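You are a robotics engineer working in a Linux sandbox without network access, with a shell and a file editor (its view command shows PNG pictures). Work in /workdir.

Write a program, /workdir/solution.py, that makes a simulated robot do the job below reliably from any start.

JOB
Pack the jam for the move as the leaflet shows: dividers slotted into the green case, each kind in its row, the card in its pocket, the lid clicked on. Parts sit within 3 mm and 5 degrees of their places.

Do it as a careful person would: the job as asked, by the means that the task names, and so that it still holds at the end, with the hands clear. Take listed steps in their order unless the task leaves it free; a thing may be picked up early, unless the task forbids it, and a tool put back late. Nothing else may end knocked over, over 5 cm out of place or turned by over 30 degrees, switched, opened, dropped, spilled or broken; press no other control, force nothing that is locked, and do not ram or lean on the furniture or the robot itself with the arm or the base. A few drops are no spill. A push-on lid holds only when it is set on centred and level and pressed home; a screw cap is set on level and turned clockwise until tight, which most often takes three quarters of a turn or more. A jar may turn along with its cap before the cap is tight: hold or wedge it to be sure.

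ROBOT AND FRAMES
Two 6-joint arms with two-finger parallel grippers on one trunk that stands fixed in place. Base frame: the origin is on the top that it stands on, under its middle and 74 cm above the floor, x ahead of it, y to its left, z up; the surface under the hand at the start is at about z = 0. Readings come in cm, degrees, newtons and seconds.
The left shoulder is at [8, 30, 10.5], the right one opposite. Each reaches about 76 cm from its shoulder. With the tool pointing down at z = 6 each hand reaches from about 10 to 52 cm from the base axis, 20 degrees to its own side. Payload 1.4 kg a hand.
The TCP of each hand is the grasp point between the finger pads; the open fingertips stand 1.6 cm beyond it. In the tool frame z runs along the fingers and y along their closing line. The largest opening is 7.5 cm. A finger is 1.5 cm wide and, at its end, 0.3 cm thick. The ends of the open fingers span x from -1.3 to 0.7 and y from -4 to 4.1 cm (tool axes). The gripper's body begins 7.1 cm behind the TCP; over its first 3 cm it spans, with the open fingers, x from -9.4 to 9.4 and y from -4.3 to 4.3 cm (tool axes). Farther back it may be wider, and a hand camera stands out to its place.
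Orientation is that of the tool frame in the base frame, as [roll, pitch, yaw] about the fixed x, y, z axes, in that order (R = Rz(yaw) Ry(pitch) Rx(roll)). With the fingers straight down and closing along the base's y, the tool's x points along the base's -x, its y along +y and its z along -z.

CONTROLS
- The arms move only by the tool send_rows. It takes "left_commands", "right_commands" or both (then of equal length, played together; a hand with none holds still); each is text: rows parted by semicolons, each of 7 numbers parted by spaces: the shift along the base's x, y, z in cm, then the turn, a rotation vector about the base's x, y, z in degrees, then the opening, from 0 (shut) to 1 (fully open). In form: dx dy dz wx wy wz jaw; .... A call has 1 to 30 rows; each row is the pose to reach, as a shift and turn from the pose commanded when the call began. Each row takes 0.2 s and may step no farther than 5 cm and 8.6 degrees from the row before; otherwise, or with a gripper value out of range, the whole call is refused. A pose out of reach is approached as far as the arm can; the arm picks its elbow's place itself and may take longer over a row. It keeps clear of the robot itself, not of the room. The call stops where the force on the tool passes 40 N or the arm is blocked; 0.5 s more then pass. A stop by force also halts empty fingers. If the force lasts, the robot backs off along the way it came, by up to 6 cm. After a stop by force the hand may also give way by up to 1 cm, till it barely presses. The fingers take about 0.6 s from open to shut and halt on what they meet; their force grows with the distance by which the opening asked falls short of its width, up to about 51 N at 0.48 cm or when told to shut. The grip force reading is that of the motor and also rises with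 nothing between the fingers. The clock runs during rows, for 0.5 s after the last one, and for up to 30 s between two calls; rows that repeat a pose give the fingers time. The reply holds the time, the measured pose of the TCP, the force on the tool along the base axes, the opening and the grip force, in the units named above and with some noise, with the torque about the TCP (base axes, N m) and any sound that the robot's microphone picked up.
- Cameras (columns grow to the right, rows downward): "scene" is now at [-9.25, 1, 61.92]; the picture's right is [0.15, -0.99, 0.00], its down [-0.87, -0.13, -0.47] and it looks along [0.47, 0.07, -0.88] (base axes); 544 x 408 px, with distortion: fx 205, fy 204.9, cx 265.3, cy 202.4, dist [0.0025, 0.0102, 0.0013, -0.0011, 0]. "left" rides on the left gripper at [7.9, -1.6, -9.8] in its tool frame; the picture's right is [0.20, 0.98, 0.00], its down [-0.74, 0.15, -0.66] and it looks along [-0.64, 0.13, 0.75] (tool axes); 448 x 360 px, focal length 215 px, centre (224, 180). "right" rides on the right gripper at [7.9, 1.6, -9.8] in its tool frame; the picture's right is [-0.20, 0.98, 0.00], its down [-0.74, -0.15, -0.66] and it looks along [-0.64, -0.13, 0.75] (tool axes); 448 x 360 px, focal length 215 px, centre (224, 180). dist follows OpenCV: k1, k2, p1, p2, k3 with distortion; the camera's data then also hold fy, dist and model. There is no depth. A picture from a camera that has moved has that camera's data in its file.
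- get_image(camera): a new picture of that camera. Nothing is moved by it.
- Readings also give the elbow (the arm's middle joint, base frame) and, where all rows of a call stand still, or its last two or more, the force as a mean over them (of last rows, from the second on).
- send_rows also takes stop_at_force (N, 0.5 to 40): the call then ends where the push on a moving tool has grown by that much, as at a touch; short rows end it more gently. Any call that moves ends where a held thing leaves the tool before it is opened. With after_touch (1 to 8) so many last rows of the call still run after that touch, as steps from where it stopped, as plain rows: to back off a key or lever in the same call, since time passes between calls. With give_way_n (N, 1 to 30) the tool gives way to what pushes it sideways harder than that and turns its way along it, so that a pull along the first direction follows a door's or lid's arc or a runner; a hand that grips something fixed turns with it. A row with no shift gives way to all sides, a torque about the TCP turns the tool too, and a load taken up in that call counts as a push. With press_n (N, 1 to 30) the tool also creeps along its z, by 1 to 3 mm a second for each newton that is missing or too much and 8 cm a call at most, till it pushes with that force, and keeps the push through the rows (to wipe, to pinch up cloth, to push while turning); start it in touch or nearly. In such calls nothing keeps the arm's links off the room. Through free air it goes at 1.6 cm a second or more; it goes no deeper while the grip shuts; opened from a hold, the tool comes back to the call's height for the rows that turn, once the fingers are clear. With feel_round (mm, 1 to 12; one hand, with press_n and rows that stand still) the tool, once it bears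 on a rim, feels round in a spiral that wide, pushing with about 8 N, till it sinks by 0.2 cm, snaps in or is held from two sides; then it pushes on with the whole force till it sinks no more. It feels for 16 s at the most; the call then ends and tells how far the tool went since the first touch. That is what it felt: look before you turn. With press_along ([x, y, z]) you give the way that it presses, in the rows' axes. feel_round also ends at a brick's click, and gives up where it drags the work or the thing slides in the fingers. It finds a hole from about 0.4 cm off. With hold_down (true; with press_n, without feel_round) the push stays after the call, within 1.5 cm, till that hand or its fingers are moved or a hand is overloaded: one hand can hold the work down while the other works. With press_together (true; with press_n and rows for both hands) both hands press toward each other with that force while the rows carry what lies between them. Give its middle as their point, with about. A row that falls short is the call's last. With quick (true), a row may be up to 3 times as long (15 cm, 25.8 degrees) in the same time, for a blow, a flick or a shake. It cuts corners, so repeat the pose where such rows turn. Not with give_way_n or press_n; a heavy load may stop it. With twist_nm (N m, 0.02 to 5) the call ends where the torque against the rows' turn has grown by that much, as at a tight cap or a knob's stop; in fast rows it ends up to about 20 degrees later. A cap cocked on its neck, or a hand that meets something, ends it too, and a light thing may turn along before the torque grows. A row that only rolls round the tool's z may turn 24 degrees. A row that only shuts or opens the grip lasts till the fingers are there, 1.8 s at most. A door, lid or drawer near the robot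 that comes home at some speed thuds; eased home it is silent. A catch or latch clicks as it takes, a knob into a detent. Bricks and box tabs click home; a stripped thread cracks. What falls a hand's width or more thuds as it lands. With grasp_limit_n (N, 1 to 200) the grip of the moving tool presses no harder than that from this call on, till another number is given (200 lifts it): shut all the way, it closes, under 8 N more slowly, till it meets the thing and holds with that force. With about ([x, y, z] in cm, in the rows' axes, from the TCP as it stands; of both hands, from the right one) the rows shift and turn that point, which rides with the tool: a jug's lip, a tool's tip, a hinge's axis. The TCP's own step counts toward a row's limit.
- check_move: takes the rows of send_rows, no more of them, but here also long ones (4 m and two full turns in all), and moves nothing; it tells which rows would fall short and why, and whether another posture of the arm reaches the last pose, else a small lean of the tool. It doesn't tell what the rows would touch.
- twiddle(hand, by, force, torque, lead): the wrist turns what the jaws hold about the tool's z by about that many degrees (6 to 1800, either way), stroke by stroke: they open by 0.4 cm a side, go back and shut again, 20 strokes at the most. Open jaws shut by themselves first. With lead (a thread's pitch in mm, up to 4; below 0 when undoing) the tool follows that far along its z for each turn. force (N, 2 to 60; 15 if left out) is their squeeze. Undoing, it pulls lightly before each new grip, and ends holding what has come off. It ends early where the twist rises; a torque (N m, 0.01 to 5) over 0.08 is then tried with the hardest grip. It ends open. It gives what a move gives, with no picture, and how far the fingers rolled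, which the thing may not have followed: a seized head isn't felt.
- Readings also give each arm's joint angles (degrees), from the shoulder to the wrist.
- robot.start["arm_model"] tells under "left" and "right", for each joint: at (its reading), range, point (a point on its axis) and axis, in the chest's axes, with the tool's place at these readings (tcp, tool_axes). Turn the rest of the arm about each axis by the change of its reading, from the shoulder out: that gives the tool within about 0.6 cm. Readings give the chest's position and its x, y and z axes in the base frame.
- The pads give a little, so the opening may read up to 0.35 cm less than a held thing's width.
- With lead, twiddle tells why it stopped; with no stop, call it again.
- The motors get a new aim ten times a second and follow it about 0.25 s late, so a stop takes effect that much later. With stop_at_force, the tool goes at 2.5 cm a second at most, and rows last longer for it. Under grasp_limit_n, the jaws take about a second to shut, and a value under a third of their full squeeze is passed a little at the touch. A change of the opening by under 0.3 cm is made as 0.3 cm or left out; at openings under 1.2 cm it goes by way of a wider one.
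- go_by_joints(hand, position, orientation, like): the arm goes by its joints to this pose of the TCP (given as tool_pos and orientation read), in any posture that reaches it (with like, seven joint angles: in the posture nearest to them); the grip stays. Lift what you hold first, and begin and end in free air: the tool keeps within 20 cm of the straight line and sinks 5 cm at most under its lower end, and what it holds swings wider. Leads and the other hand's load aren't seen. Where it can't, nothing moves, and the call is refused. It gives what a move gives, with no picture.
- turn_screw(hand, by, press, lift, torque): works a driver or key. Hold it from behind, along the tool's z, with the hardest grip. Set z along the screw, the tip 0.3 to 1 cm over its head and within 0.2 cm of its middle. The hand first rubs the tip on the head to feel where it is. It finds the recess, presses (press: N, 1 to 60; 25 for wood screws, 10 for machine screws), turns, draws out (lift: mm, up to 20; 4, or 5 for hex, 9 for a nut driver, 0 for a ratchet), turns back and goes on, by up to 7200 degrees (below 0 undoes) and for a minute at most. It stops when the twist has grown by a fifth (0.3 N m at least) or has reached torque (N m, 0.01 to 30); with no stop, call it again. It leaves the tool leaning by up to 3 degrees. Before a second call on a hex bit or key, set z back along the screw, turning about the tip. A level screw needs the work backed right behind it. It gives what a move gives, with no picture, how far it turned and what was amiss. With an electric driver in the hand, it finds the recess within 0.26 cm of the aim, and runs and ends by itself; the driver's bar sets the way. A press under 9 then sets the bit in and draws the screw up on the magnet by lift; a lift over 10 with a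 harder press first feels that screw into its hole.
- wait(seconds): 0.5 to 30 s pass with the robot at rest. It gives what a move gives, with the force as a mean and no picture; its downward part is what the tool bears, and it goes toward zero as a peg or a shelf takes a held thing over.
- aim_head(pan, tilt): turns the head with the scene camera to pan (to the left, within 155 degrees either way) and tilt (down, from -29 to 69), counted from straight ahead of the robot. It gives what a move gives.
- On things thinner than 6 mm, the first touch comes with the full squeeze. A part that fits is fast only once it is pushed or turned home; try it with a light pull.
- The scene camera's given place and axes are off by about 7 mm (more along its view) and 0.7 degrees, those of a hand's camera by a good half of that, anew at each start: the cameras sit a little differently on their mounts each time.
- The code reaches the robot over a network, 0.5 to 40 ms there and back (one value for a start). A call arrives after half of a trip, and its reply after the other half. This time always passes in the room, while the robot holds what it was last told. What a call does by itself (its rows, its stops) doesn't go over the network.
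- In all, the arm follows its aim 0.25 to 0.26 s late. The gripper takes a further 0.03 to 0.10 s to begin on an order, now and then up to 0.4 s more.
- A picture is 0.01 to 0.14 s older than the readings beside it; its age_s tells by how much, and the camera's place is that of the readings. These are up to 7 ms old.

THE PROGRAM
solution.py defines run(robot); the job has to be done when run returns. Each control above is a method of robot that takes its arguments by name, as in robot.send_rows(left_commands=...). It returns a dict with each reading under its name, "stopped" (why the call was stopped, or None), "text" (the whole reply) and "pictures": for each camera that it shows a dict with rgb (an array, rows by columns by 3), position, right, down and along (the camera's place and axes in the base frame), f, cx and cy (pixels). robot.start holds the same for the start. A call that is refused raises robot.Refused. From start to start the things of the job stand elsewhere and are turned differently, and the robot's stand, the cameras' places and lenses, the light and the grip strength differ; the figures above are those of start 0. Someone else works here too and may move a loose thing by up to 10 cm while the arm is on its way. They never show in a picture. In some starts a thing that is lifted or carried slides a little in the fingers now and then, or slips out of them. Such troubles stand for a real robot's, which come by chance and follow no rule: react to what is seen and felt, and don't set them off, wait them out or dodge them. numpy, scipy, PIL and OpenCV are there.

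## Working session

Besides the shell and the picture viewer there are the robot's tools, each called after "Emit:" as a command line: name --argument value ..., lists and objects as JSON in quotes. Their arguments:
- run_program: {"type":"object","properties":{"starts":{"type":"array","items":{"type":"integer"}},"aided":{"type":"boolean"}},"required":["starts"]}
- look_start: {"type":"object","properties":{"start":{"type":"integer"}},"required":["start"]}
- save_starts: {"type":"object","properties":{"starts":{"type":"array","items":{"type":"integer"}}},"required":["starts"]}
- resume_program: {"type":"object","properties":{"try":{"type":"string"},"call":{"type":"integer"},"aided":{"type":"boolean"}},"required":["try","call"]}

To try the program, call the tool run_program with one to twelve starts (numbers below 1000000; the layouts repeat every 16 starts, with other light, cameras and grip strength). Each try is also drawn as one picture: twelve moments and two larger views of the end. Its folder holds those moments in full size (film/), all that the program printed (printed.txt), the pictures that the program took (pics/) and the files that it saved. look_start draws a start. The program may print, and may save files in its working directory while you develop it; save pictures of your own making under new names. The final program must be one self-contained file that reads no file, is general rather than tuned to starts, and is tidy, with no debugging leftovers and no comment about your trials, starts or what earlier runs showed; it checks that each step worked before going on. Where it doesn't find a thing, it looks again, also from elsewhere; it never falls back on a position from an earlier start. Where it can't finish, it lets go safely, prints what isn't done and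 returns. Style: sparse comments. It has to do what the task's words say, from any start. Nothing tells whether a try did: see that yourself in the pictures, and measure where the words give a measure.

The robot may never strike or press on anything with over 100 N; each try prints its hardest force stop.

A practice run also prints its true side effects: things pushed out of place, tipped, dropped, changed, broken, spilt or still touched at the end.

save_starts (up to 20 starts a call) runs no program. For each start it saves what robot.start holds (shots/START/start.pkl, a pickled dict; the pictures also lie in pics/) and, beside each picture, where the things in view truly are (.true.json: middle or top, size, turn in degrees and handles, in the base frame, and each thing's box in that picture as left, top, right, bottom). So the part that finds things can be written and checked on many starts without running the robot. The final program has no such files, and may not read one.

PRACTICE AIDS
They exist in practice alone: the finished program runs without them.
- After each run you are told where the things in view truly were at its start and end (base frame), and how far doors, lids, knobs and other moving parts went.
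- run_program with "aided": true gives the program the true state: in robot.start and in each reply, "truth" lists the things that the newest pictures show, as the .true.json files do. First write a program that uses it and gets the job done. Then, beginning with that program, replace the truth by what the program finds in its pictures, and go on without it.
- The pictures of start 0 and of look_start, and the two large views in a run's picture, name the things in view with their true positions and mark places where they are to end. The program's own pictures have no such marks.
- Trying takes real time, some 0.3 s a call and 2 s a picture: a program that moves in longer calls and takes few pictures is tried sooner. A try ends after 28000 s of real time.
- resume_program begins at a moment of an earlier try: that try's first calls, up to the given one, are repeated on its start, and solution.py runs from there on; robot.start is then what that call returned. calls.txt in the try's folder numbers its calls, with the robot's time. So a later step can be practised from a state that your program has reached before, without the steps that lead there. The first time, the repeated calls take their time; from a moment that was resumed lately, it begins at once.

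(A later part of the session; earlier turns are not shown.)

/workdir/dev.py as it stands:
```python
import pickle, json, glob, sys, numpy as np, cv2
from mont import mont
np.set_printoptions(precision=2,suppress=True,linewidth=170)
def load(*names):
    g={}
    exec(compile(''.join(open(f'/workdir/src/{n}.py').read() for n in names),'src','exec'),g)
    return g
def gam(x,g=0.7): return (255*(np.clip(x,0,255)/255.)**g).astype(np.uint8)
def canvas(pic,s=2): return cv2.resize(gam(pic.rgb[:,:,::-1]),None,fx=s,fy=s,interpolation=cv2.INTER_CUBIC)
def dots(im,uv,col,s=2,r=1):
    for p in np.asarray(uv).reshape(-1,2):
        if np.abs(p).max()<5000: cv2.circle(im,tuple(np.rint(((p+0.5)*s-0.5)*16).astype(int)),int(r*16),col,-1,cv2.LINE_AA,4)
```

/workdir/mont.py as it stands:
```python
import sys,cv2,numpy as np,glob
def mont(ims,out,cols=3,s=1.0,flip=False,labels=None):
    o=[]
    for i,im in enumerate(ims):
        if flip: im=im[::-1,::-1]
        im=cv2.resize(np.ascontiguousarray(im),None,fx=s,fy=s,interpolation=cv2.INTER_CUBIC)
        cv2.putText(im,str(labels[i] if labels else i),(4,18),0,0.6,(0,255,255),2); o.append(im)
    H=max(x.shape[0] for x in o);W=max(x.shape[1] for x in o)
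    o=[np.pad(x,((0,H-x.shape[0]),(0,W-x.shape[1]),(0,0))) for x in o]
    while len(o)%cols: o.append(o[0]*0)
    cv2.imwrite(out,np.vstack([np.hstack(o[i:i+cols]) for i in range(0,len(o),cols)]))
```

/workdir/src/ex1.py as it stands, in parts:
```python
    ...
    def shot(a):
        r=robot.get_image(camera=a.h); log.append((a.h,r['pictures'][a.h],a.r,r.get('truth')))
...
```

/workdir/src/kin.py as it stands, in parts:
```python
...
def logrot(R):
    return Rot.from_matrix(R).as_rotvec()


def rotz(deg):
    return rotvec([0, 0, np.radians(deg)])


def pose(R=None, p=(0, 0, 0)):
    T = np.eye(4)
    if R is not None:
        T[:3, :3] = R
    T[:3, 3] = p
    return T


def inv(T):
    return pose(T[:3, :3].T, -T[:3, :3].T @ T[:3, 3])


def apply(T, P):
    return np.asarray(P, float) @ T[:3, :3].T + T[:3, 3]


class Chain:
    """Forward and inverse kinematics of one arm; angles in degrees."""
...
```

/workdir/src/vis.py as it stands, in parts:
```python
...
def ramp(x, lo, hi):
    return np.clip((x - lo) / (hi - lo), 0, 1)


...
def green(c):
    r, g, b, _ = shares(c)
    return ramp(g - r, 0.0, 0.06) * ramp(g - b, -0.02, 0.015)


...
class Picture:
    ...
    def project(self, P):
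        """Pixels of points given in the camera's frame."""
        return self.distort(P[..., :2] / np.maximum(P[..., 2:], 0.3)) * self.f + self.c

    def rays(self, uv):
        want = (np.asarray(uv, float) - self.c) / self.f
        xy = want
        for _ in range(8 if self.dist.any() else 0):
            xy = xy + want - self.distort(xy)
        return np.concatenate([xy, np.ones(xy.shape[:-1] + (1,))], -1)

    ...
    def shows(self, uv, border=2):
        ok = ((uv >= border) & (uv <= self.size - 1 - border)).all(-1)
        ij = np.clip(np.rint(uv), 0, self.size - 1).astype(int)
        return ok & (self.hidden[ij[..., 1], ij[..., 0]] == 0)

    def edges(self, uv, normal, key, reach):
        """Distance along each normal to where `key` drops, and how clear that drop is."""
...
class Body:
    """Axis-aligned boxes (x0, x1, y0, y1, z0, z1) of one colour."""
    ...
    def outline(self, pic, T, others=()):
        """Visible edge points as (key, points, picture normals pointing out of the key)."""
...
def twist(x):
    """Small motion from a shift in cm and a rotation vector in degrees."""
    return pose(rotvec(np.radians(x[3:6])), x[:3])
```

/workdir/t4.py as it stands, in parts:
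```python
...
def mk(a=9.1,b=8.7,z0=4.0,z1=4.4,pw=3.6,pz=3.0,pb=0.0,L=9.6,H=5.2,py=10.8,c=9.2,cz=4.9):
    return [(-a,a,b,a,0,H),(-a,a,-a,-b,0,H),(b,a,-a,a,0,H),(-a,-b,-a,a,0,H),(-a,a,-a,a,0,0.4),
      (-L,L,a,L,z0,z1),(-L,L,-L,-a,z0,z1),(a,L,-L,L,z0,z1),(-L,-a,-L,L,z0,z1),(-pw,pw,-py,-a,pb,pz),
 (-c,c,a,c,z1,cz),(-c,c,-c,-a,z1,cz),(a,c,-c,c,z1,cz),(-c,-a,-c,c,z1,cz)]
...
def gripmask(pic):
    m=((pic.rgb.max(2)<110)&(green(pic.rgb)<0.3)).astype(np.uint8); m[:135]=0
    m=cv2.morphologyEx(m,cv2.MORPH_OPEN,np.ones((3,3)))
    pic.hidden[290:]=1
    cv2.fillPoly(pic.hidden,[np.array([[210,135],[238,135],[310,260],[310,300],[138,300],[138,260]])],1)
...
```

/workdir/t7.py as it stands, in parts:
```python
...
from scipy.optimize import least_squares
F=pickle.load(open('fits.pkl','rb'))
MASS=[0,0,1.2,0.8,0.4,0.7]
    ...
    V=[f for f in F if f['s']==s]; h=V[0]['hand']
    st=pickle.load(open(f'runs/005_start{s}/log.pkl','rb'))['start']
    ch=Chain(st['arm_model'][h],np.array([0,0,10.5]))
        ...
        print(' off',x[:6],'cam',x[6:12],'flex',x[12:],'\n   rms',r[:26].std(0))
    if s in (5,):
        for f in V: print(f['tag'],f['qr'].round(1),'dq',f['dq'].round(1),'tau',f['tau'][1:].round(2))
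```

```bash
cd /workdir; cat > t8.py <<'E'
from t7 import *
for s in (5,0):
    V=[f for f in F if f['s']==s and f['tag']=='case']; h=V[0]['hand']
    for f in V:
        f['M']=pose(Rot.from_euler('xyz',f['r'][h+'_orientation'],degrees=True).as_matrix(),f['r'][h+'_tool_pos']); f['qr']=np.array(f['r'][h+'_joint angles'])[Chain.USED]
    X=inv(V[0]['M'])@V[0]['Tc']
    def err(f,c):
        To=f['C']@inv(f['T'])@inv(X@twist(c)); M=f['Tc']@inv(X)
        return To[:3,3]-M[:3,3], np.degrees(logrot(To[:3,:3]@M[:3,:3].T))
    def res(x): return np.r_[np.ravel([err(f,np.r_[x[:3],0,0,0])[0]-x[3:] for f in V])/0.2,x[:3]/0.5]
    c=least_squares(res,np.zeros(6),loss='soft_l1').x; print(s,c)
    for f in sorted(V,key=lambda f:f['qr'][1]):
        p,w=err(f,np.r_[c[:3],0,0,0]); Rz=rotz(f['qr'][0]*(1 if h=='right' else -1))
        print(f['qr'].round(0),'p',p,'w',w.round(1),'arm',(Rz.T@w).round(1),'sd',(np.sqrt(np.diag(f['cov']))[3:]*0.4).round(1))
E
python3 t8.py
```

```text
5 [-0.08  0.6   0.34 -0.88  1.46 -0.23]
[ 58. -44. 132.  70.  98.  20.] p [-1.57  1.88  0.33] w [ 5.6 -3.5  3.8] arm [-0.  -6.6  3.8] sd [0.1 0.1 0.1]
[ 23. -28. 125.  72.  92. -82.] p [-0.11  0.82  0.25] w [ 3.5 -6.2  3.5] arm [ 0.8 -7.1  3.5] sd [0.1 0.1 0.1]
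[ 40. -28. 122.  73.  84.  62.] p [-1.33  2.05  0.03] w [ 3.  -7.   3.4] arm [-2.1 -7.3  3.4] sd [0.2 0.1 0.1]
[ 29. -25. 128.  58.  87.   3.] p [-0.36  1.23  0.27] w [ 2.7 -6.2  3.5] arm [-0.6 -6.7  3.5] sd [0.1 0.1 0.1]
[  40.  -24.  122.   76.   90. -102.] p [-0.49  1.63  0.36] w [ 4.5 -4.9  3.6] arm [ 0.3 -6.6  3.6] sd [0.1 0.1 0.1]
[ 28. -19. 125.  68.  68. 104.] p [-1.08  1.56  0.51] w [ 3.3 -7.3  3.5] arm [-0.5 -8.   3.5] sd [0.1 0.2 0.1]
[ 38. -19. 115.  60.  82.   3.] p [-0.73  1.64  0.46] w [ 3.4 -5.8  3.7] arm [-0.9 -6.7  3.7] sd [0.2 0.1 0.1]
[ 20. -16. 128.  60.  68.  94.] p [-0.84  1.29  0.51] w [ 2.3 -7.6  3.5] arm [-0.4 -7.9  3.5] sd [0.1 0.1 0.1]
[ 36. -15. 115.  68.  91.  91.] p [-0.98  2.07  0.81] w [ 3.4 -5.5  3.9] arm [-0.5 -6.5  3.9] sd [0.1 0.1 0.1]
[ 24. -12. 113.  76.  75. -36.] p [-0.37  0.96 -0.27] w [ 3.2 -6.9  3.4] arm [ 0.  -7.6  3.4] sd [0.2 0.1 0. ]
[ 23. -10. 115.  67.  74.  87.] p [-0.86  1.44  0.45] w [ 2.5 -7.2  3.8] arm [-0.5 -7.6  3.8] sd [0.1 0.1 0.1]
[ 34.  -9. 116.  67.  80.  21.] p [-0.83  1.58 -0.34] w [ 3.4 -5.9  3.8] arm [-0.5 -6.8  3.8] sd [0.1 0.1 0.1]
[ 40.  -8. 113.  76.  90.   7.] p [-0.86  1.59 -0.63] w [ 4.3 -4.7  3.5] arm [ 0.2 -6.3  3.5] sd [0.1 0.1 0.1]
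[ 27.  -8. 116.  81.  79.  88.] p [-0.85  1.46 -0.46] w [ 3.8 -7.   3.5] arm [ 0.2 -7.9  3.5] sd [0.1 0.1 0.1]
[ 19.  -7. 106.  83.  81.  66.] p [-0.6   1.24 -0.21] w [ 2.4 -6.5  3.8] arm [ 0.1 -6.9  3.8] sd [0.1 0.1 0.1]
[ 47.  -5. 112.  71. 103. -27.] p [-1.09  1.66 -0.35] w [ 3.9 -4.1  3.6] arm [-0.4 -5.7  3.6] sd [0.1 0.1 0.1]
[  9.  -5. 115.  80.  83.  66.] p [-0.4   0.81 -0.6 ] w [ 1.8 -7.   3.7] arm [ 0.6 -7.2  3.7] sd [0.1 0.1 0. ]
[ 36.  -4. 106.  80.  91. -12.] p [-0.83  1.35 -0.66] w [ 4.3 -5.4  3.7] arm [ 0.3 -6.9  3.7] sd [0.1 0.1 0.1]
[ 15.  -4. 113.  78.  66.  58.] p [-0.89  0.98 -0.45] w [ 2.4 -7.7  3.5] arm [ 0.4 -8.   3.5] sd [0.1 0.1 0. ]
[ 21.  -2. 110.  77.  76.  50.] p [-0.78  1.17 -0.5 ] w [ 3.  -6.8  3.7] arm [ 0.3 -7.4  3.7] sd [0.1 0.1 0. ]
[ 44.  -1. 107.  81. 106. -47.] p [-0.91  1.47 -0.65] w [ 4.4 -3.4  3.4] arm [ 0.7 -5.5  3.4] sd [0.1 0.1 0. ]
[ 39.  -0. 106.  82.  98.  56.] p [-1.05  1.73 -0.63] w [ 4.1 -4.8  3.5] arm [ 0.2 -6.3  3.5] sd [0.2 0.1 0. ]
[ 23.   0. 108.  78.  68.  74.] p [-1.04  1.25 -0.25] w [ 3.3 -7.2  3.5] arm [ 0.3 -7.9  3.5] sd [0.1 0.1 0. ]
[ 27.   0. 106.  69.  82.  52.] p [-1.    1.46 -0.14] w [ 2.6 -7.3  4. ] arm [-1.  -7.7  4. ] sd [0.1 0.1 0. ]
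[ 41.   3. 103.  76.  79.  18.] p [-1.15  1.5  -0.49] w [ 5.  -5.3  3.8] arm [ 0.3 -7.2  3.8] sd [0.1 0.2 0.1]
[ 44.   7. 103.  82.  94.  28.] p [-1.15  1.62 -1.05] w [ 5.2 -3.5  3.3] arm [ 1.3 -6.2  3.3] sd [0.1 0.2 0.1]
0 [-0.54  0.07 -0.69 -0.17  0.14 -0.13]
[ 39. -45. 132.  69.  92.   4.] p [-0.09  0.24 -0.31] w [-1.6 -2.1  1.5] arm [ 0.1 -2.6  1.5] sd [0.1 0.1 0.1]
[ 35. -18. 116.  70.  97. -57.] p [-0.31  0.33 -0.04] w [-1.9 -1.8  2. ] arm [-0.5 -2.5  2. ] sd [0.1 0.1 0.1]
[ 47. -16. 120.  68. 106. -87.] p [-0.25  0.24  0.09] w [-1.  -1.8  1.7] arm [ 0.6 -2.   1.7] sd [0.1 0.1 0.1]
[ 32. -16. 114.  68. 100.  38.] p [-0.06  0.19 -0.05] w [-0.6 -1.9  1.6] arm [ 0.5 -2.   1.6] sd [0.1 0.1 0.1]
[ 53. -16. 128.  62. 113. -90.] p [-0.13  0.12  0.07] w [-0.9 -1.3  1.7] arm [ 0.5 -1.5  1.7] sd [0.1 0.1 0.1]
[ 44. -16. 113.  61. 103.   8.] p [-0.22  0.18  0.06] w [-1.3 -1.9  1.6] arm [ 0.3 -2.3  1.6] sd [0.1 0.1 0.1]
[ 34. -16. 116.  68.  89. -92.] p [-0.32 -0.03  0.06] w [-0.1 -1.4  1.7] arm [ 0.7 -1.2  1.7] sd [0.1 0.1 0.1]
[ 51. -12. 115.  67.  88.  86.] p [-0.1   0.02 -0.51] w [ 0.5 -2.8  1.9] arm [ 2.5 -1.4  1.9] sd [0.2 0.1 0. ]
[ 24. -10. 114.  76. 101. -23.] p [ 0.01  0.35 -1.09] w [-2.9 -1.8  1.1] arm [-2.  -2.8  1.1] sd [0.2 0.2 0.2]
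[ 49.  -9. 118.  68. 112. -97.] p [-0.29  0.29  0.14] w [-1.1 -2.1  1.7] arm [ 0.8 -2.2  1.7] sd [0.1 0.1 0. ]
[ 55.  -6. 114.  81. 112. -66.] p [-0.19  0.11 -0.1 ] w [-1.5 -2.5  1.5] arm [ 1.2 -2.7  1.5] sd [0.1 0.2 0.1]
[ 45.  -6. 114.  68. 100. -12.] p [-0.24  0.26 -0.24] w [-2.  -3.1  1.7] arm [ 0.8 -3.6  1.7] sd [0.1 0.  0. ]
[ 34.  -5. 108.  72.  91. 105.] p [-0.09  0.13 -0.12] w [ 0.6 -1.5  1.5] arm [ 1.3 -0.9  1.5] sd [0.1 0.1 0.1]
[ 36.  -4. 109.  75.  90.  -1.] p [-0.19  0.21 -0.3 ] w [-1.1 -3.   1.2] arm [ 0.9 -3.1  1.2] sd [0.1 0.1 0.1]
[ 46.  -3. 105.  75. 105.  35.] p [-0.16 -0.04 -0.08] w [-0.3 -2.4  1.4] arm [ 1.6 -1.9  1.4] sd [0.1 0.1 0.1]
[ 38.  -2. 108.  69.  98. -56.] p [-0.16  0.17  0.01] w [-0.6 -1.5  1.9] arm [ 0.5 -1.6  1.9] sd [0.1 0.1 0.1]
[ 29.  -1. 108.  82.  86. -48.] p [-0.14  0.2  -0.3 ] w [-1.5 -2.4  1.6] arm [-0.1 -2.8  1.6] sd [0.1 0.1 0.1]
[ 53.  -0. 100.  83.  99. -63.] p [-0.24  0.16 -0.03] w [-1.  -1.8  1.5] arm [ 0.8 -1.9  1.5] sd [0.1 0.1 0.1]
[ 53.   0. 109.  82.  99. -78.] p [-0.14 -0.06 -0.14] w [-0.4 -1.9  1.5] arm [ 1.3 -1.5  1.5] sd [0.1 0.1 0. ]
[ 56.   2. 107.  78. 114. -57.] p [-0.26  0.1  -0.08] w [-1.5 -2.6  1.5] arm [ 1.3 -2.7  1.5] sd [0.1 0.1 0.1]
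[ 55.   2. 105.  78. 103. -43.] p [-0.17  0.09 -0.13] w [-1.4 -2.3  1.7] arm [ 1.1 -2.5  1.7] sd [0.1 0.1 0.1]
[37.  5. 97. 81. 90. 15.] p [-0.09 -0.08 -0.21] w [ 0.4 -2.2  1.4] arm [ 1.7 -1.5  1.4] sd [0.1 0.1 0.1]
[ 35.   5. 100.  81.  82. -52.] p [-0.14  0.15 -0.15] w [-0.2 -2.2  1.9] arm [ 1.1 -1.9  1.9] sd [0.1 0.1 0.1]
[ 32.   8. 103.  82.  84. -21.] p [-0.2   0.19 -0.45] w [-1.  -3.3  1.3] arm [ 1.  -3.4  1.3] sd [0.2 0.1 0. ]
[28. 10. 96. 70. 77. 32.] p [-0.21 -0.02 -0.2 ] w [ 1.  -1.8  1.5] arm [ 1.7 -1.1  1.5] sd [0.1 0.1 0.1]
[ 60.  11.  98.  81.  98. -66.] p [-0.12 -0.02 -0.17] w [-0.5 -1.9  1.7] arm [ 1.4 -1.4  1.7] sd [0.1 0.1 0.1]
```

```bash
cd /workdir; cat > t9.py <<'E'
from t4 import *
F=pickle.load(open('fits.pkl','rb')); pics=[]
GAM=float(sys.argv[1]); INTR=int(sys.argv[2])
for s in (5,0,7,9):
    D=pickle.load(open(f'runs/005_start{s}/log.pkl','rb'))
    for l in D['log']:
        if l['tag'] in('case','play'):
            pic=Picture(l['pic']); gripmask(pic); pic.rgb=(255*(pic.rgb/255)**GAM).astype(np.float32); pics.append(pic)
par=dict(a=9.0,b=8.701,z0=4.0,z1=4.4,pw=3.6,pz=2.9,pb=0.01,L=9.6,H=5.2,py=10.75,c=9.19,cz=4.9)
free=['a','b','z0','z1','pw','pz','py','c','cz']; nf=len(free); S=[5,0,7,9]; N=nf+4*5
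ex=np.zeros((4,5))
def setp(pic,e,f0=214.9): pic.f=np.array([f0,f0])*(1+e[0]/100); pic.dist=np.array([e[1]/100+1e-12,0,0,0,0]); pic.c=np.array([223.5,179.5])+e[2:4]
key2=lambda c:green(255*(np.maximum(c,0)/255)**(1/GAM))
for it in range(6):
    body=Body(mk(**par),key2,crease=lambda p:np.abs(p[:,:2]).max(1)<8.8); H=np.zeros((N,N)); g=np.zeros(N); rs=[]; keep=[]; cls={}
    for f,pic in zip(F,pics):
        if f['tag']!='case': continue
        si=S.index(f['s']); setp(pic,ex[si]); T=f['T']; A=[];r=[];w=[]
        for key,p,nn in body.outline(pic,T):
            if not len(p): continue
            fn=lambda x,p:(pic.project(apply(twist(x)@T,p))*nn).sum(1)
            d,st=pic.edges(pic.project(apply(T,p)),nn,key,2); z=np.zeros(6); f0=fn(z,p)
            J=np.zeros((len(p),6+N))
            for i,e in enumerate(np.eye(6)): J[:,i]=(fn(e*1e-3,p)-f0)/1e-3
            for i,k in enumerate(free):
                m=(np.abs(np.abs(p)-par[k])<1e-9)*np.sign(p); J[:,6+i]=(fn(z,p+m*1e-3)-f0)/1e-3
            for i in range(4):
                setp(pic,ex[si]+np.eye(5)[i]*1e-3); J[:,6+nf+5*si+i]=(fn(z,p)-f0)/1e-3*INTR
            setp(pic,ex[si]); sgn=-1 if key is key2 else 1
            J[:,6+nf+5*si+4]=sgn; d=d-sgn*ex[si,4]
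            ww=ramp(st,0.08,0.3)/(1+(d/0.5)**2); A.append(J); r.append(d); w.append(ww)
            for pp,dd,w1 in zip(p,d,st):
                if w1>0.2: cls.setdefault((round(np.abs(pp[:2]).max(),1),round(pp[2],1)),[]).append(dd)
        A=np.vstack(A);r=np.concatenate(r);w=np.concatenate(w); rs.append(r[w>0.2])
        M=A.T@(w[:,None]*A); b=A.T@(w*r); Mi=np.linalg.inv(M[:6,:6]+np.eye(6)*0.01); K=Mi@M[:6,6:]
        H+=M[6:,6:]-M[6:,:6]@K; g+=b[6:]-K.T@b[:6]; keep.append((f,Mi@b[:6],K))
    d=np.linalg.solve(H+np.eye(N)*0.5,g)
    for f,m,K in keep: f['T']=twist(m-K@d)@f['T']
    for k,e in zip(free,d): par[k]+=e
    ex+=d[nf:].reshape(4,5)
print({k:round(float(x),3) for k,x in par.items()},'rms',np.concatenate(rs).std().round(3)); print(ex)
print([(float(k[0]),float(k[1]),len(v),float(np.median(v).round(2)),float(np.std(v).round(2))) for k,v in sorted(cls.items()) if len(v)>80])
pickle.dump(F,open('fits2.pkl','wb'))
E
sed -i "s/^F=pickle.load(open('fits.pkl','rb'))/F=pickle.load(open('fits2.pkl','rb'))/; s/if s in (5,):/if 0:/; s/^        print(s,h,X.*//" t7.py
for a in "1 0" "1 1" "2.2 0" "2.2 1"; do echo == $a; python3 t9.py $a; python3 t7.py | grep rms | awk 'NR%2==0'; done
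```

```text
== 1 0
{'a': 8.941, 'b': 8.706, 'z0': 4.086, 'z1': 4.315, 'pw': 3.629, 'pz': 2.946, 'pb': 0.01, 'L': 9.6, 'H': 5.2, 'py': 10.681, 'c': 9.193, 'cz': 4.817} rms 0.277
[[0.   0.   0.   0.   0.78]
 [0.   0.   0.   0.   0.71]
 [0.   0.   0.   0.   0.68]
 [0.   0.   0.   0.   0.91]]
[(8.7, 5.2, 6266, -0.01, 0.44), (8.9, 0.0, 1288, 0.01, 0.34), (8.9, 5.2, 2449, -0.19, 0.65), (9.6, 4.1, 1199, -0.01, 0.51), (9.6, 4.3, 5517, 0.01, 0.36), (10.7, 0.0, 271, -0.03, 0.7), (10.7, 2.9, 784, -0.0, 0.28)]
   rms [0.22 0.32 0.16 0.92 0.45 0.18]
   rms [0.07 0.11 0.28 0.96 0.46 0.24]
   rms [0.09 0.1  0.06 0.35 0.26 0.21]
   rms [0.12 0.16 0.09 0.47 0.39 0.2 ]
== 1 1
{'a': 8.945, 'b': 8.722, 'z0': 4.047, 'z1': 4.331, 'pw': 3.658, 'pz': 2.949, 'pb': 0.01, 'L': 9.6, 'H': 5.2, 'py': 10.669, 'c': 9.15, 'cz': 4.827} rms 0.264
[[ 2.26  0.02  0.44  1.07  2.18]
 [ 2.32 -0.23 -0.16  1.98  1.98]
 [ 2.92 -0.16  0.11  3.1   1.68]
 [ 2.52 -0.05  0.1   2.24  1.76]]
[(8.7, 5.2, 5977, -0.01, 0.5), (8.9, 0.0, 1240, 0.06, 0.38), (8.9, 5.2, 2304, -0.08, 0.59), (9.6, 4.0, 1146, -0.01, 0.4), (9.6, 4.3, 5327, 0.01, 0.29), (10.7, 0.0, 235, 0.04, 0.57), (10.7, 3.0, 746, -0.0, 0.24)]
   rms [0.19 0.3  0.17 0.89 0.42 0.21]
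   rms [0.07 0.1  0.31 0.99 0.43 0.25]
   rms [0.1  0.1  0.05 0.35 0.29 0.19]
   rms [0.11 0.19 0.08 0.43 0.34 0.19]
== 2.2 0
{'a': 8.953, 'b': 8.706, 'z0': 4.082, 'z1': 4.317, 'pw': 3.61, 'pz': 2.894, 'pb': 0.01, 'L': 9.6, 'H': 5.2, 'py': 10.724, 'c': 9.194, 'cz': 4.83} rms 0.269
[[0.   0.   0.   0.   0.5 ]
 [0.   0.   0.   0.   0.29]
 [0.   0.   0.   0.   0.27]
 [0.   0.   0.   0.   0.67]]
[(8.7, 5.2, 6481, -0.01, 0.57), (9.0, 0.0, 1336, 0.02, 0.41), (9.0, 5.2, 2572, -0.1, 0.44), (9.6, 4.1, 1175, -0.0, 0.57), (9.6, 4.3, 5535, 0.01, 0.27), (10.4, 2.9, 81, -1.0, 0.67), (10.7, 0.0, 259, -0.13, 0.54), (10.7, 2.9, 783, 0.01, 0.29)]
   rms [0.21 0.31 0.16 0.87 0.44 0.18]
   rms [0.06 0.1  0.25 0.83 0.34 0.22]
   rms [0.07 0.08 0.05 0.27 0.19 0.19]
   rms [0.11 0.16 0.07 0.41 0.3  0.19]
== 2.2 1
{'a': 8.955, 'b': 8.72, 'z0': 4.055, 'z1': 4.324, 'pw': 3.639, 'pz': 2.918, 'pb': 0.01, 'L': 9.6, 'H': 5.2, 'py': 10.704, 'c': 9.155, 'cz': 4.821} rms 0.254
[[ 2.33  0.12  0.47  1.87  1.65]
 [ 2.27  0.09  0.29  1.72  1.47]
 [ 2.45  0.1  -0.04  2.51  1.15]
 [ 2.59  0.12  0.17  2.48  1.44]]
[(8.7, 5.2, 6291, -0.0, 0.64), (9.0, 0.0, 1330, 0.06, 0.46), (9.0, 5.2, 2534, -0.05, 0.42), (9.6, 4.1, 1123, -0.01, 0.49), (9.6, 4.3, 5449, 0.01, 0.22), (10.7, 0.0, 240, -0.07, 0.45), (10.7, 2.9, 750, 0.02, 0.29)]
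   rms [0.17 0.31 0.18 0.87 0.45 0.23]
   rms [0.07 0.09 0.3  0.92 0.35 0.24]
   rms [0.08 0.09 0.05 0.3  0.19 0.2 ]
   rms [0.09 0.18 0.05 0.37 0.24 0.18]
```

```bash
cd /workdir; cat > t10.py <<'E'
from dev import *
globals().update(load('kin','vis'))
data=[]; Xs=[]
MIR=np.diag([1.,-1,1,1]); MC=np.diag([-1.,1,1,1])
def mpic(shot,h):
    s=dict(shot)
    if h=='left': s['rgb']=shot['rgb'][:,::-1]
    p=Picture(s); p.rgb=np.ascontiguousarray(p.rgb); return p
for i in range(16):
    s=pickle.load(open(f'shots/{i}/start.pkl','rb'))
    for h in('left','right'):
        M=pose(Rot.from_euler('xyz',s[h+'_orientation'],degrees=True).as_matrix(),s[h+'_tool_pos']); X=inv(M)@Picture(s['pictures'][h]).T
        Xs.append(MIR@X@MC if h=='left' else X); data.append(((i,h),mpic(s['pictures'][h],h),7.5))
X=pose(Rot.from_matrix([x[:3,:3] for x in Xs]).mean().as_matrix(),np.mean([x[:3,3] for x in Xs],0))
for s in (5,0,7,9):
    for l in pickle.load(open(f'runs/005_start{s}/log.pkl','rb'))['log']:
        if l['tag']=='finger': data.append(((s,l['hand']),mpic(l['pic'],l['hand']),l['r'][l['hand']+'_width']))
for l in pickle.load(open('runs/004_start6/log.pkl','rb'))[:22]: data.append(((6,l[0]),mpic(l[1],l[0]),l[2][l[0]+'_width']))
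if __name__=='__main__':
    print(X.round(4),np.degrees(logrot(X[:3,:3])).round(3),np.std([x[:3,3] for x in Xs],0)); print([round(d[2],2) for d in data[32:48]])
    pic=data[0][1]
    def tri(a,b,sg):
        ra=X[:3,:3]@pic.rays([a[0]/2,a[1]/2+120]); rb=X[:3,:3]@pic.rays([b[0]/2,(b[1]-480)/2+120])
        t=np.linalg.lstsq(np.c_[ra,-rb],[0,sg*1.875,0],rcond=None)[0]
        return (X[:3,3]+t[0]*ra-[0,sg*3.75,0]).round(2)
    for a,b in [((322,80),(382,551)),((338,108),(396,580)),((277,147),(349,618)),((165,272),(245,742)),((115,352),(208,822)),((250,278),(323,752))]: print('A',tri(a,b,-1))
    for a,b in [((575,36),(511,528)),((625,100),(548,590)),((825,228),(700,718)),((856,272),(720,765)),((716,285),(586,778)),((650,368),(572,855))]: print('B',tri(a,b,1))
    ims=[]
    for k in (33,39):
        p=data[k][1]; ims.append(cv2.resize(gam(p.rgb[130:310,40:440,::-1],0.6),None,fx=4,fy=4,interpolation=cv2.INTER_CUBIC))
    cv2.imwrite('v/a.png',np.vstack(ims))
E
python3 t10.py
```

```text
[[-0.2  -0.74 -0.64  7.86]
 [ 0.98 -0.15 -0.13  1.62]
 [ 0.   -0.66  0.75 -9.72]
 [ 0.    0.    0.    1.  ]] [-29.51 -36.25  96.82] [0.06 0.06 0.03]
[7.49, 7.49, 3.82, 3.71, 1.51, 1.51, 0.0, 0.0, 7.49, 7.49, 3.8, 3.8, 1.51, 1.51, 0.0, 0.0]
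A [1.17 0.15 0.81]
A [0.17 0.3  0.64]
A [ 1.35 -0.28 -2.14]
A [ 0.73 -2.29 -4.91]
A [ 0.89 -2.27 -6.59]
A [-0.69 -1.26 -4.41]
B [0.82 0.23 1.34]
B [ 0.49  0.83 -1.41]
B [ 0.93  2.61 -5.68]
B [ 0.93  2.56 -6.44]
B [ 1.18  0.54 -6.55]
B [-4.37  0.39 -5.8 ]
```

View /workdir/v/a.png

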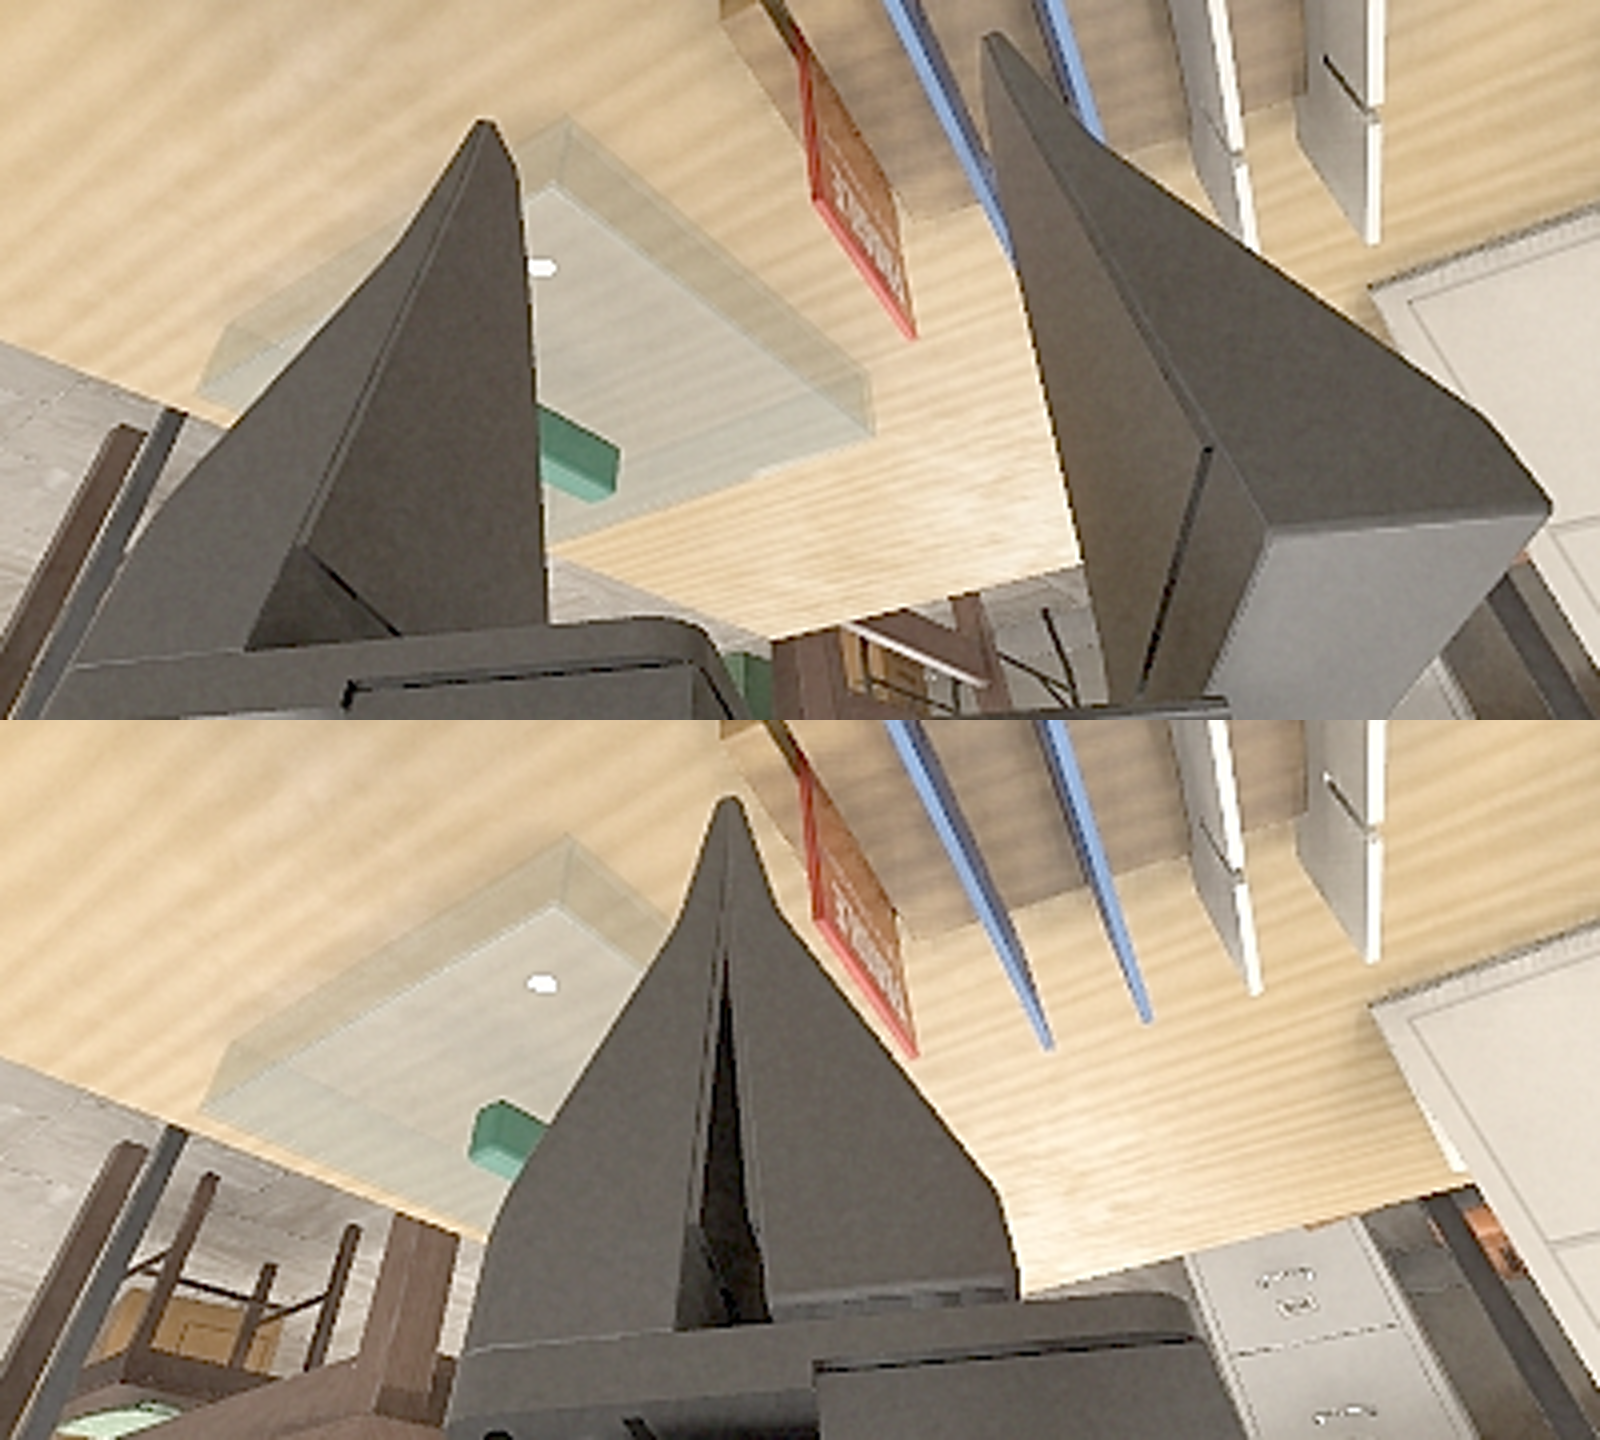

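```bash
cd /workdir; cat > t11.py <<'E'
from t10 import *
V=np.array([[0.7,0.15,1.5],[0.7,0.5,-1.5],[0.8,2.3,-5.6],[0.8,2.3,-6.4],[0.3,0,1.5],[-0.6,0,0.7],[-4.0,0.3,-5.3]])
SEG=[(0,1,12),(1,2,24),(2,3,3),(5,6,24),(4,5,3)]
dk=lambda c:-np.log(c.max(-1)+25)
def pts(V,w):
    P=[];D=[]
    for sg in(-1,1):
        for a,b,n in SEG:
            if a>=4 and (w<(7 if sg>0 else 3.5) or (a==4 and sg>0)): continue
            if a==2 and sg<0: continue
            t=np.linspace(0.12,0.88,n)[:,None]
            p=V[a]*(1-t)+V[b]*t; p=(p+[0,w/2,0])*[1,sg,1]; P.append(p); D.append(np.tile((V[b]-V[a])*[1,sg,1]*sg*(1 if a<4 else -1),(n,1)))
    return np.vstack(P),np.vstack(D)
def outl(pic,Xc,V,w):
    P,D=pts(V,w); T=inv(Xc); uv=pic.project(apply(T,P)); t=pic.project(apply(T,P+0.01*D))-uv; t/=np.linalg.norm(t,axis=1)[:,None]
    return P,t[:,::-1]*[1,-1],uv
cams={}
for k,pic,w in data: cams.setdefault(k,[]).append((pic,w))
xs={k:np.zeros(6) for k in cams}; sig=np.array([.45]*3+[.4]*3)
class Multi:
    pass
for it in range(9):
    H=np.zeros((21,21)); g=np.zeros(21); keep=[]; rs=[]
    reach=[12,12,8,5,3,3,2,2,2][it]
    for k,L in cams.items():
        x=xs[k]; A=[];r=[];ww=[]
        if it==0:
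            pic,w=L[0]; Xc=lambda x:X@twist(x)
            x=xs[k]=fit(pic,lambda x:[(dk,)+outl(pic,Xc(x),V,w)[:2]+(0,)],lambda x,p,t:apply(inv(Xc(x)),p),sig,(25,20,14,10))[0]
        for pic,w in L:
            P,n,uv=outl(pic,X@twist(x),V,w); d,st=pic.edges(uv,n,dk,reach)
            f=lambda x,V:(pic.project(apply(inv(X@twist(x)),pts(V,w)[0]))*n).sum(1); f0=f(x,V)
            J=[(f(x+e*1e-3,V)-f0)/1e-3 for e in np.eye(6)]+[(f(x,V+e.reshape(7,3)*1e-3)-f0)/1e-3 for e in np.eye(21)]
            A.append(np.array(J).T); r.append(d); ww.append(ramp(st,0.1,0.35)/(1+(d/max(0.5,reach/4))**2)**2)
        A=np.vstack(A);r=np.concatenate(r);w=np.concatenate(ww); rs.append(r[w>0.1])
        M=A.T@(w[:,None]*A); b=A.T@(w*r); M[:6,:6]+=np.diag(1/sig**2); b[:6]-=x/sig**2
        Mi=np.linalg.inv(M[:6,:6]); K=Mi@M[:6,6:]; H+=M[6:,6:]-M[6:,:6]@K; g+=b[6:]-K.T@b[:6]; keep.append((k,Mi@b[:6],K))
    d=np.linalg.solve(H+np.eye(21)*30,g); V=V+d.reshape(7,3)
    for k,m,K in keep: xs[k]=xs[k]+m-K@d
    print(it,np.concatenate(rs).std().round(3))
print(V.round(3).tolist()); A=np.array(list(xs.values())); print(A.mean(0),A.std(0))
for k in [(5,'right'),(0,'left'),(7,'right'),(9,'left')]: print(k,xs[k])
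pickle.dump((X,V,xs),open('fing.pkl','wb'))
ims=[]
for i in (0,3,8,13,33,35,37,39,70):
    k,pic,w=data[i]; im=canvas(pic,2); dots(im,outl(pic,X@twist(xs[k]),V,w)[2],(0,0,255),2,1.2); ims.append(im[230:640,60:860])
mont(ims,'v/a.png',3,0.75)
E
python3 t11.py
```

```text
0 1.57
1 0.78
2 0.489
3 0.42
4 0.359
5 0.307
6 0.182
7 0.157
8 0.147
[[0.593, 0.275, 1.523], [0.625, 0.748, -1.24], [0.639, 2.506, -5.459], [0.643, 2.509, -6.39], [0.29, 0.014, 1.551], [-0.947, -0.037, 0.964], [-5.622, 0.274, -4.207]]
[ 0.02 -0.03 -0.02 -0.    0.03 -0.06] [0.23 0.21 0.44 0.12 0.17 0.19]
(5, 'right') [-0.06  0.1   0.36 -0.02  0.3  -0.12]
(0, 'left') [ 0.41 -0.02 -0.51 -0.    0.2   0.03]
(7, 'right') [-0.    0.07  0.2  -0.04  0.08 -0.06]
(9, 'left') [ 0.18 -0.44 -0.82  0.09 -0.09 -0.16]
```

View /workdir/v/a.png

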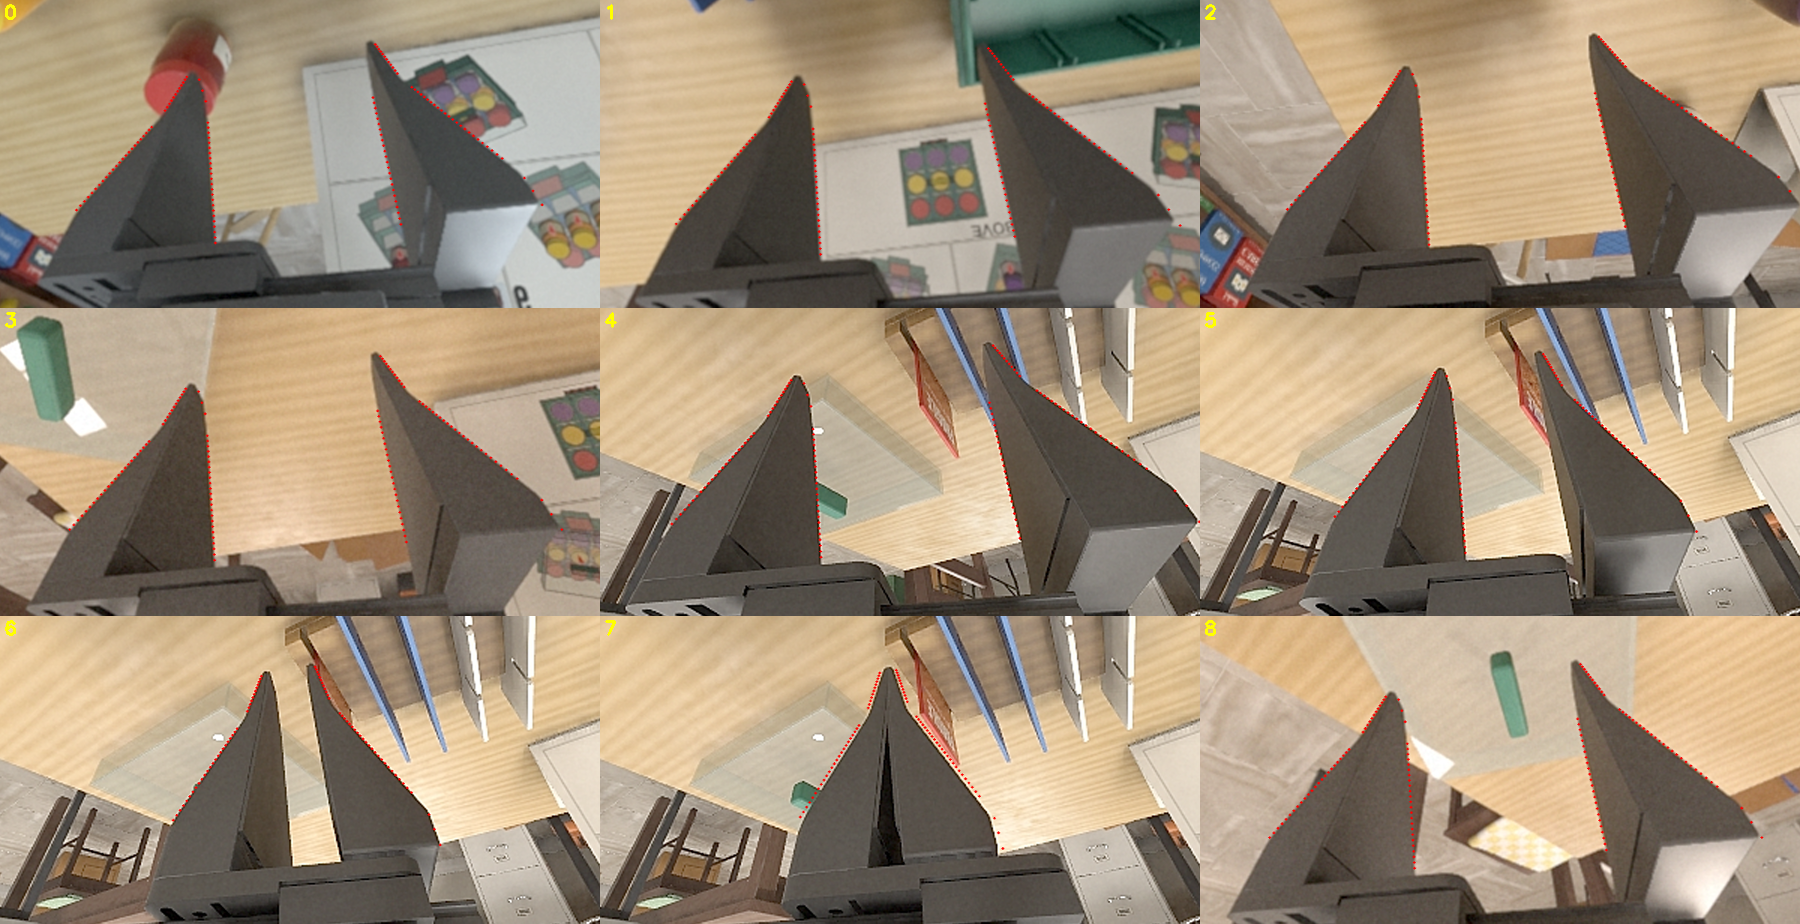

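```bash
cd /workdir; sed -i 's/^for k,pic,w in data: cams/for k,pic,w in [d for d in data if d[2]>1]: cams/; s/,(2,3,3),/,/' t11.py; python3 t11.py | tail -7; python3 -c "
from t10 import *; print(X.round(4).tolist())"
cat > t12.py <<'E'
from t4 import *
F=pickle.load(open('fits2.pkl','rb')); L=[]
for s in (5,0,7,9):
    D=pickle.load(open(f'runs/005_start{s}/log.pkl','rb'))
    for l in D['log']:
        if l['tag'] in('case','play'): L.append((l,D['start']['truth']))
c=[]
for f,(l,tr) in zip(F,L):
    if f['tag']!='case': continue
    pic=Picture(l['pic']); gripmask(pic); T=f['T']@inv(f['C'])
    for t in tr:
        if 'jar' in t['name']:
            P=apply(T,np.array(t['centre'])+[[0,0,3.4],[0,0,-3.4]]); uv=pic.project(P)
            if pic.shows(uv,45).all(): c.append((P[0,2],t['name'],pic,T,t,uv.mean(0)))
ims=[]
for kind in('cherry','peach','fig'):
    for d,n,pic,T,t,uv in sorted([x for x in c if kind in x[1]],key=lambda x:x[0])[:8:2]:
        im=canvas(pic,4); a=np.radians(np.arange(0,360,15))
        for r,z,col in((2.3,6.8,(0,255,0)),(2.3,5.7,(255,0,0)),(2.45,0.0,(255,255,0))):
            dots(im,pic.project(apply(T,np.c_[t['centre'][0]+r*np.cos(a),t['centre'][1]+r*np.sin(a),a*0+z])),col,4,1.5)
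        u,v=(np.clip(uv,55,[393,305])*4).astype(int); ims.append(im[v-220:v+220,u-220:u+220])
mont(ims,'v/a.png',4,1)
E
python3 t12.py
```

```text
8 0.136
[[0.569, 0.281, 1.519], [0.603, 0.749, -1.231], [0.618, 2.529, -5.503], [0.8, 2.3, -6.4], [0.319, 0.012, 1.553], [-0.98, -0.034, 0.967], [-5.668, 0.277, -4.222]]
[ 0.03 -0.02 -0.   -0.    0.03 -0.06] [0.23 0.21 0.44 0.13 0.17 0.19]
(5, 'right') [-0.06  0.11  0.37 -0.03  0.31 -0.12]
(0, 'left') [ 0.41 -0.01 -0.49  0.02  0.21  0.03]
(7, 'right') [-0.    0.08  0.21 -0.05  0.1  -0.07]
(9, 'left') [ 0.19 -0.43 -0.81  0.08 -0.11 -0.16]
[[-0.2029, -0.7384, -0.6431, 7.8608], [0.9792, -0.153, -0.1333, 1.6232], [0.0, -0.6568, 0.7541, -9.7183], [0.0, 0.0, 0.0, 1.0]]
```

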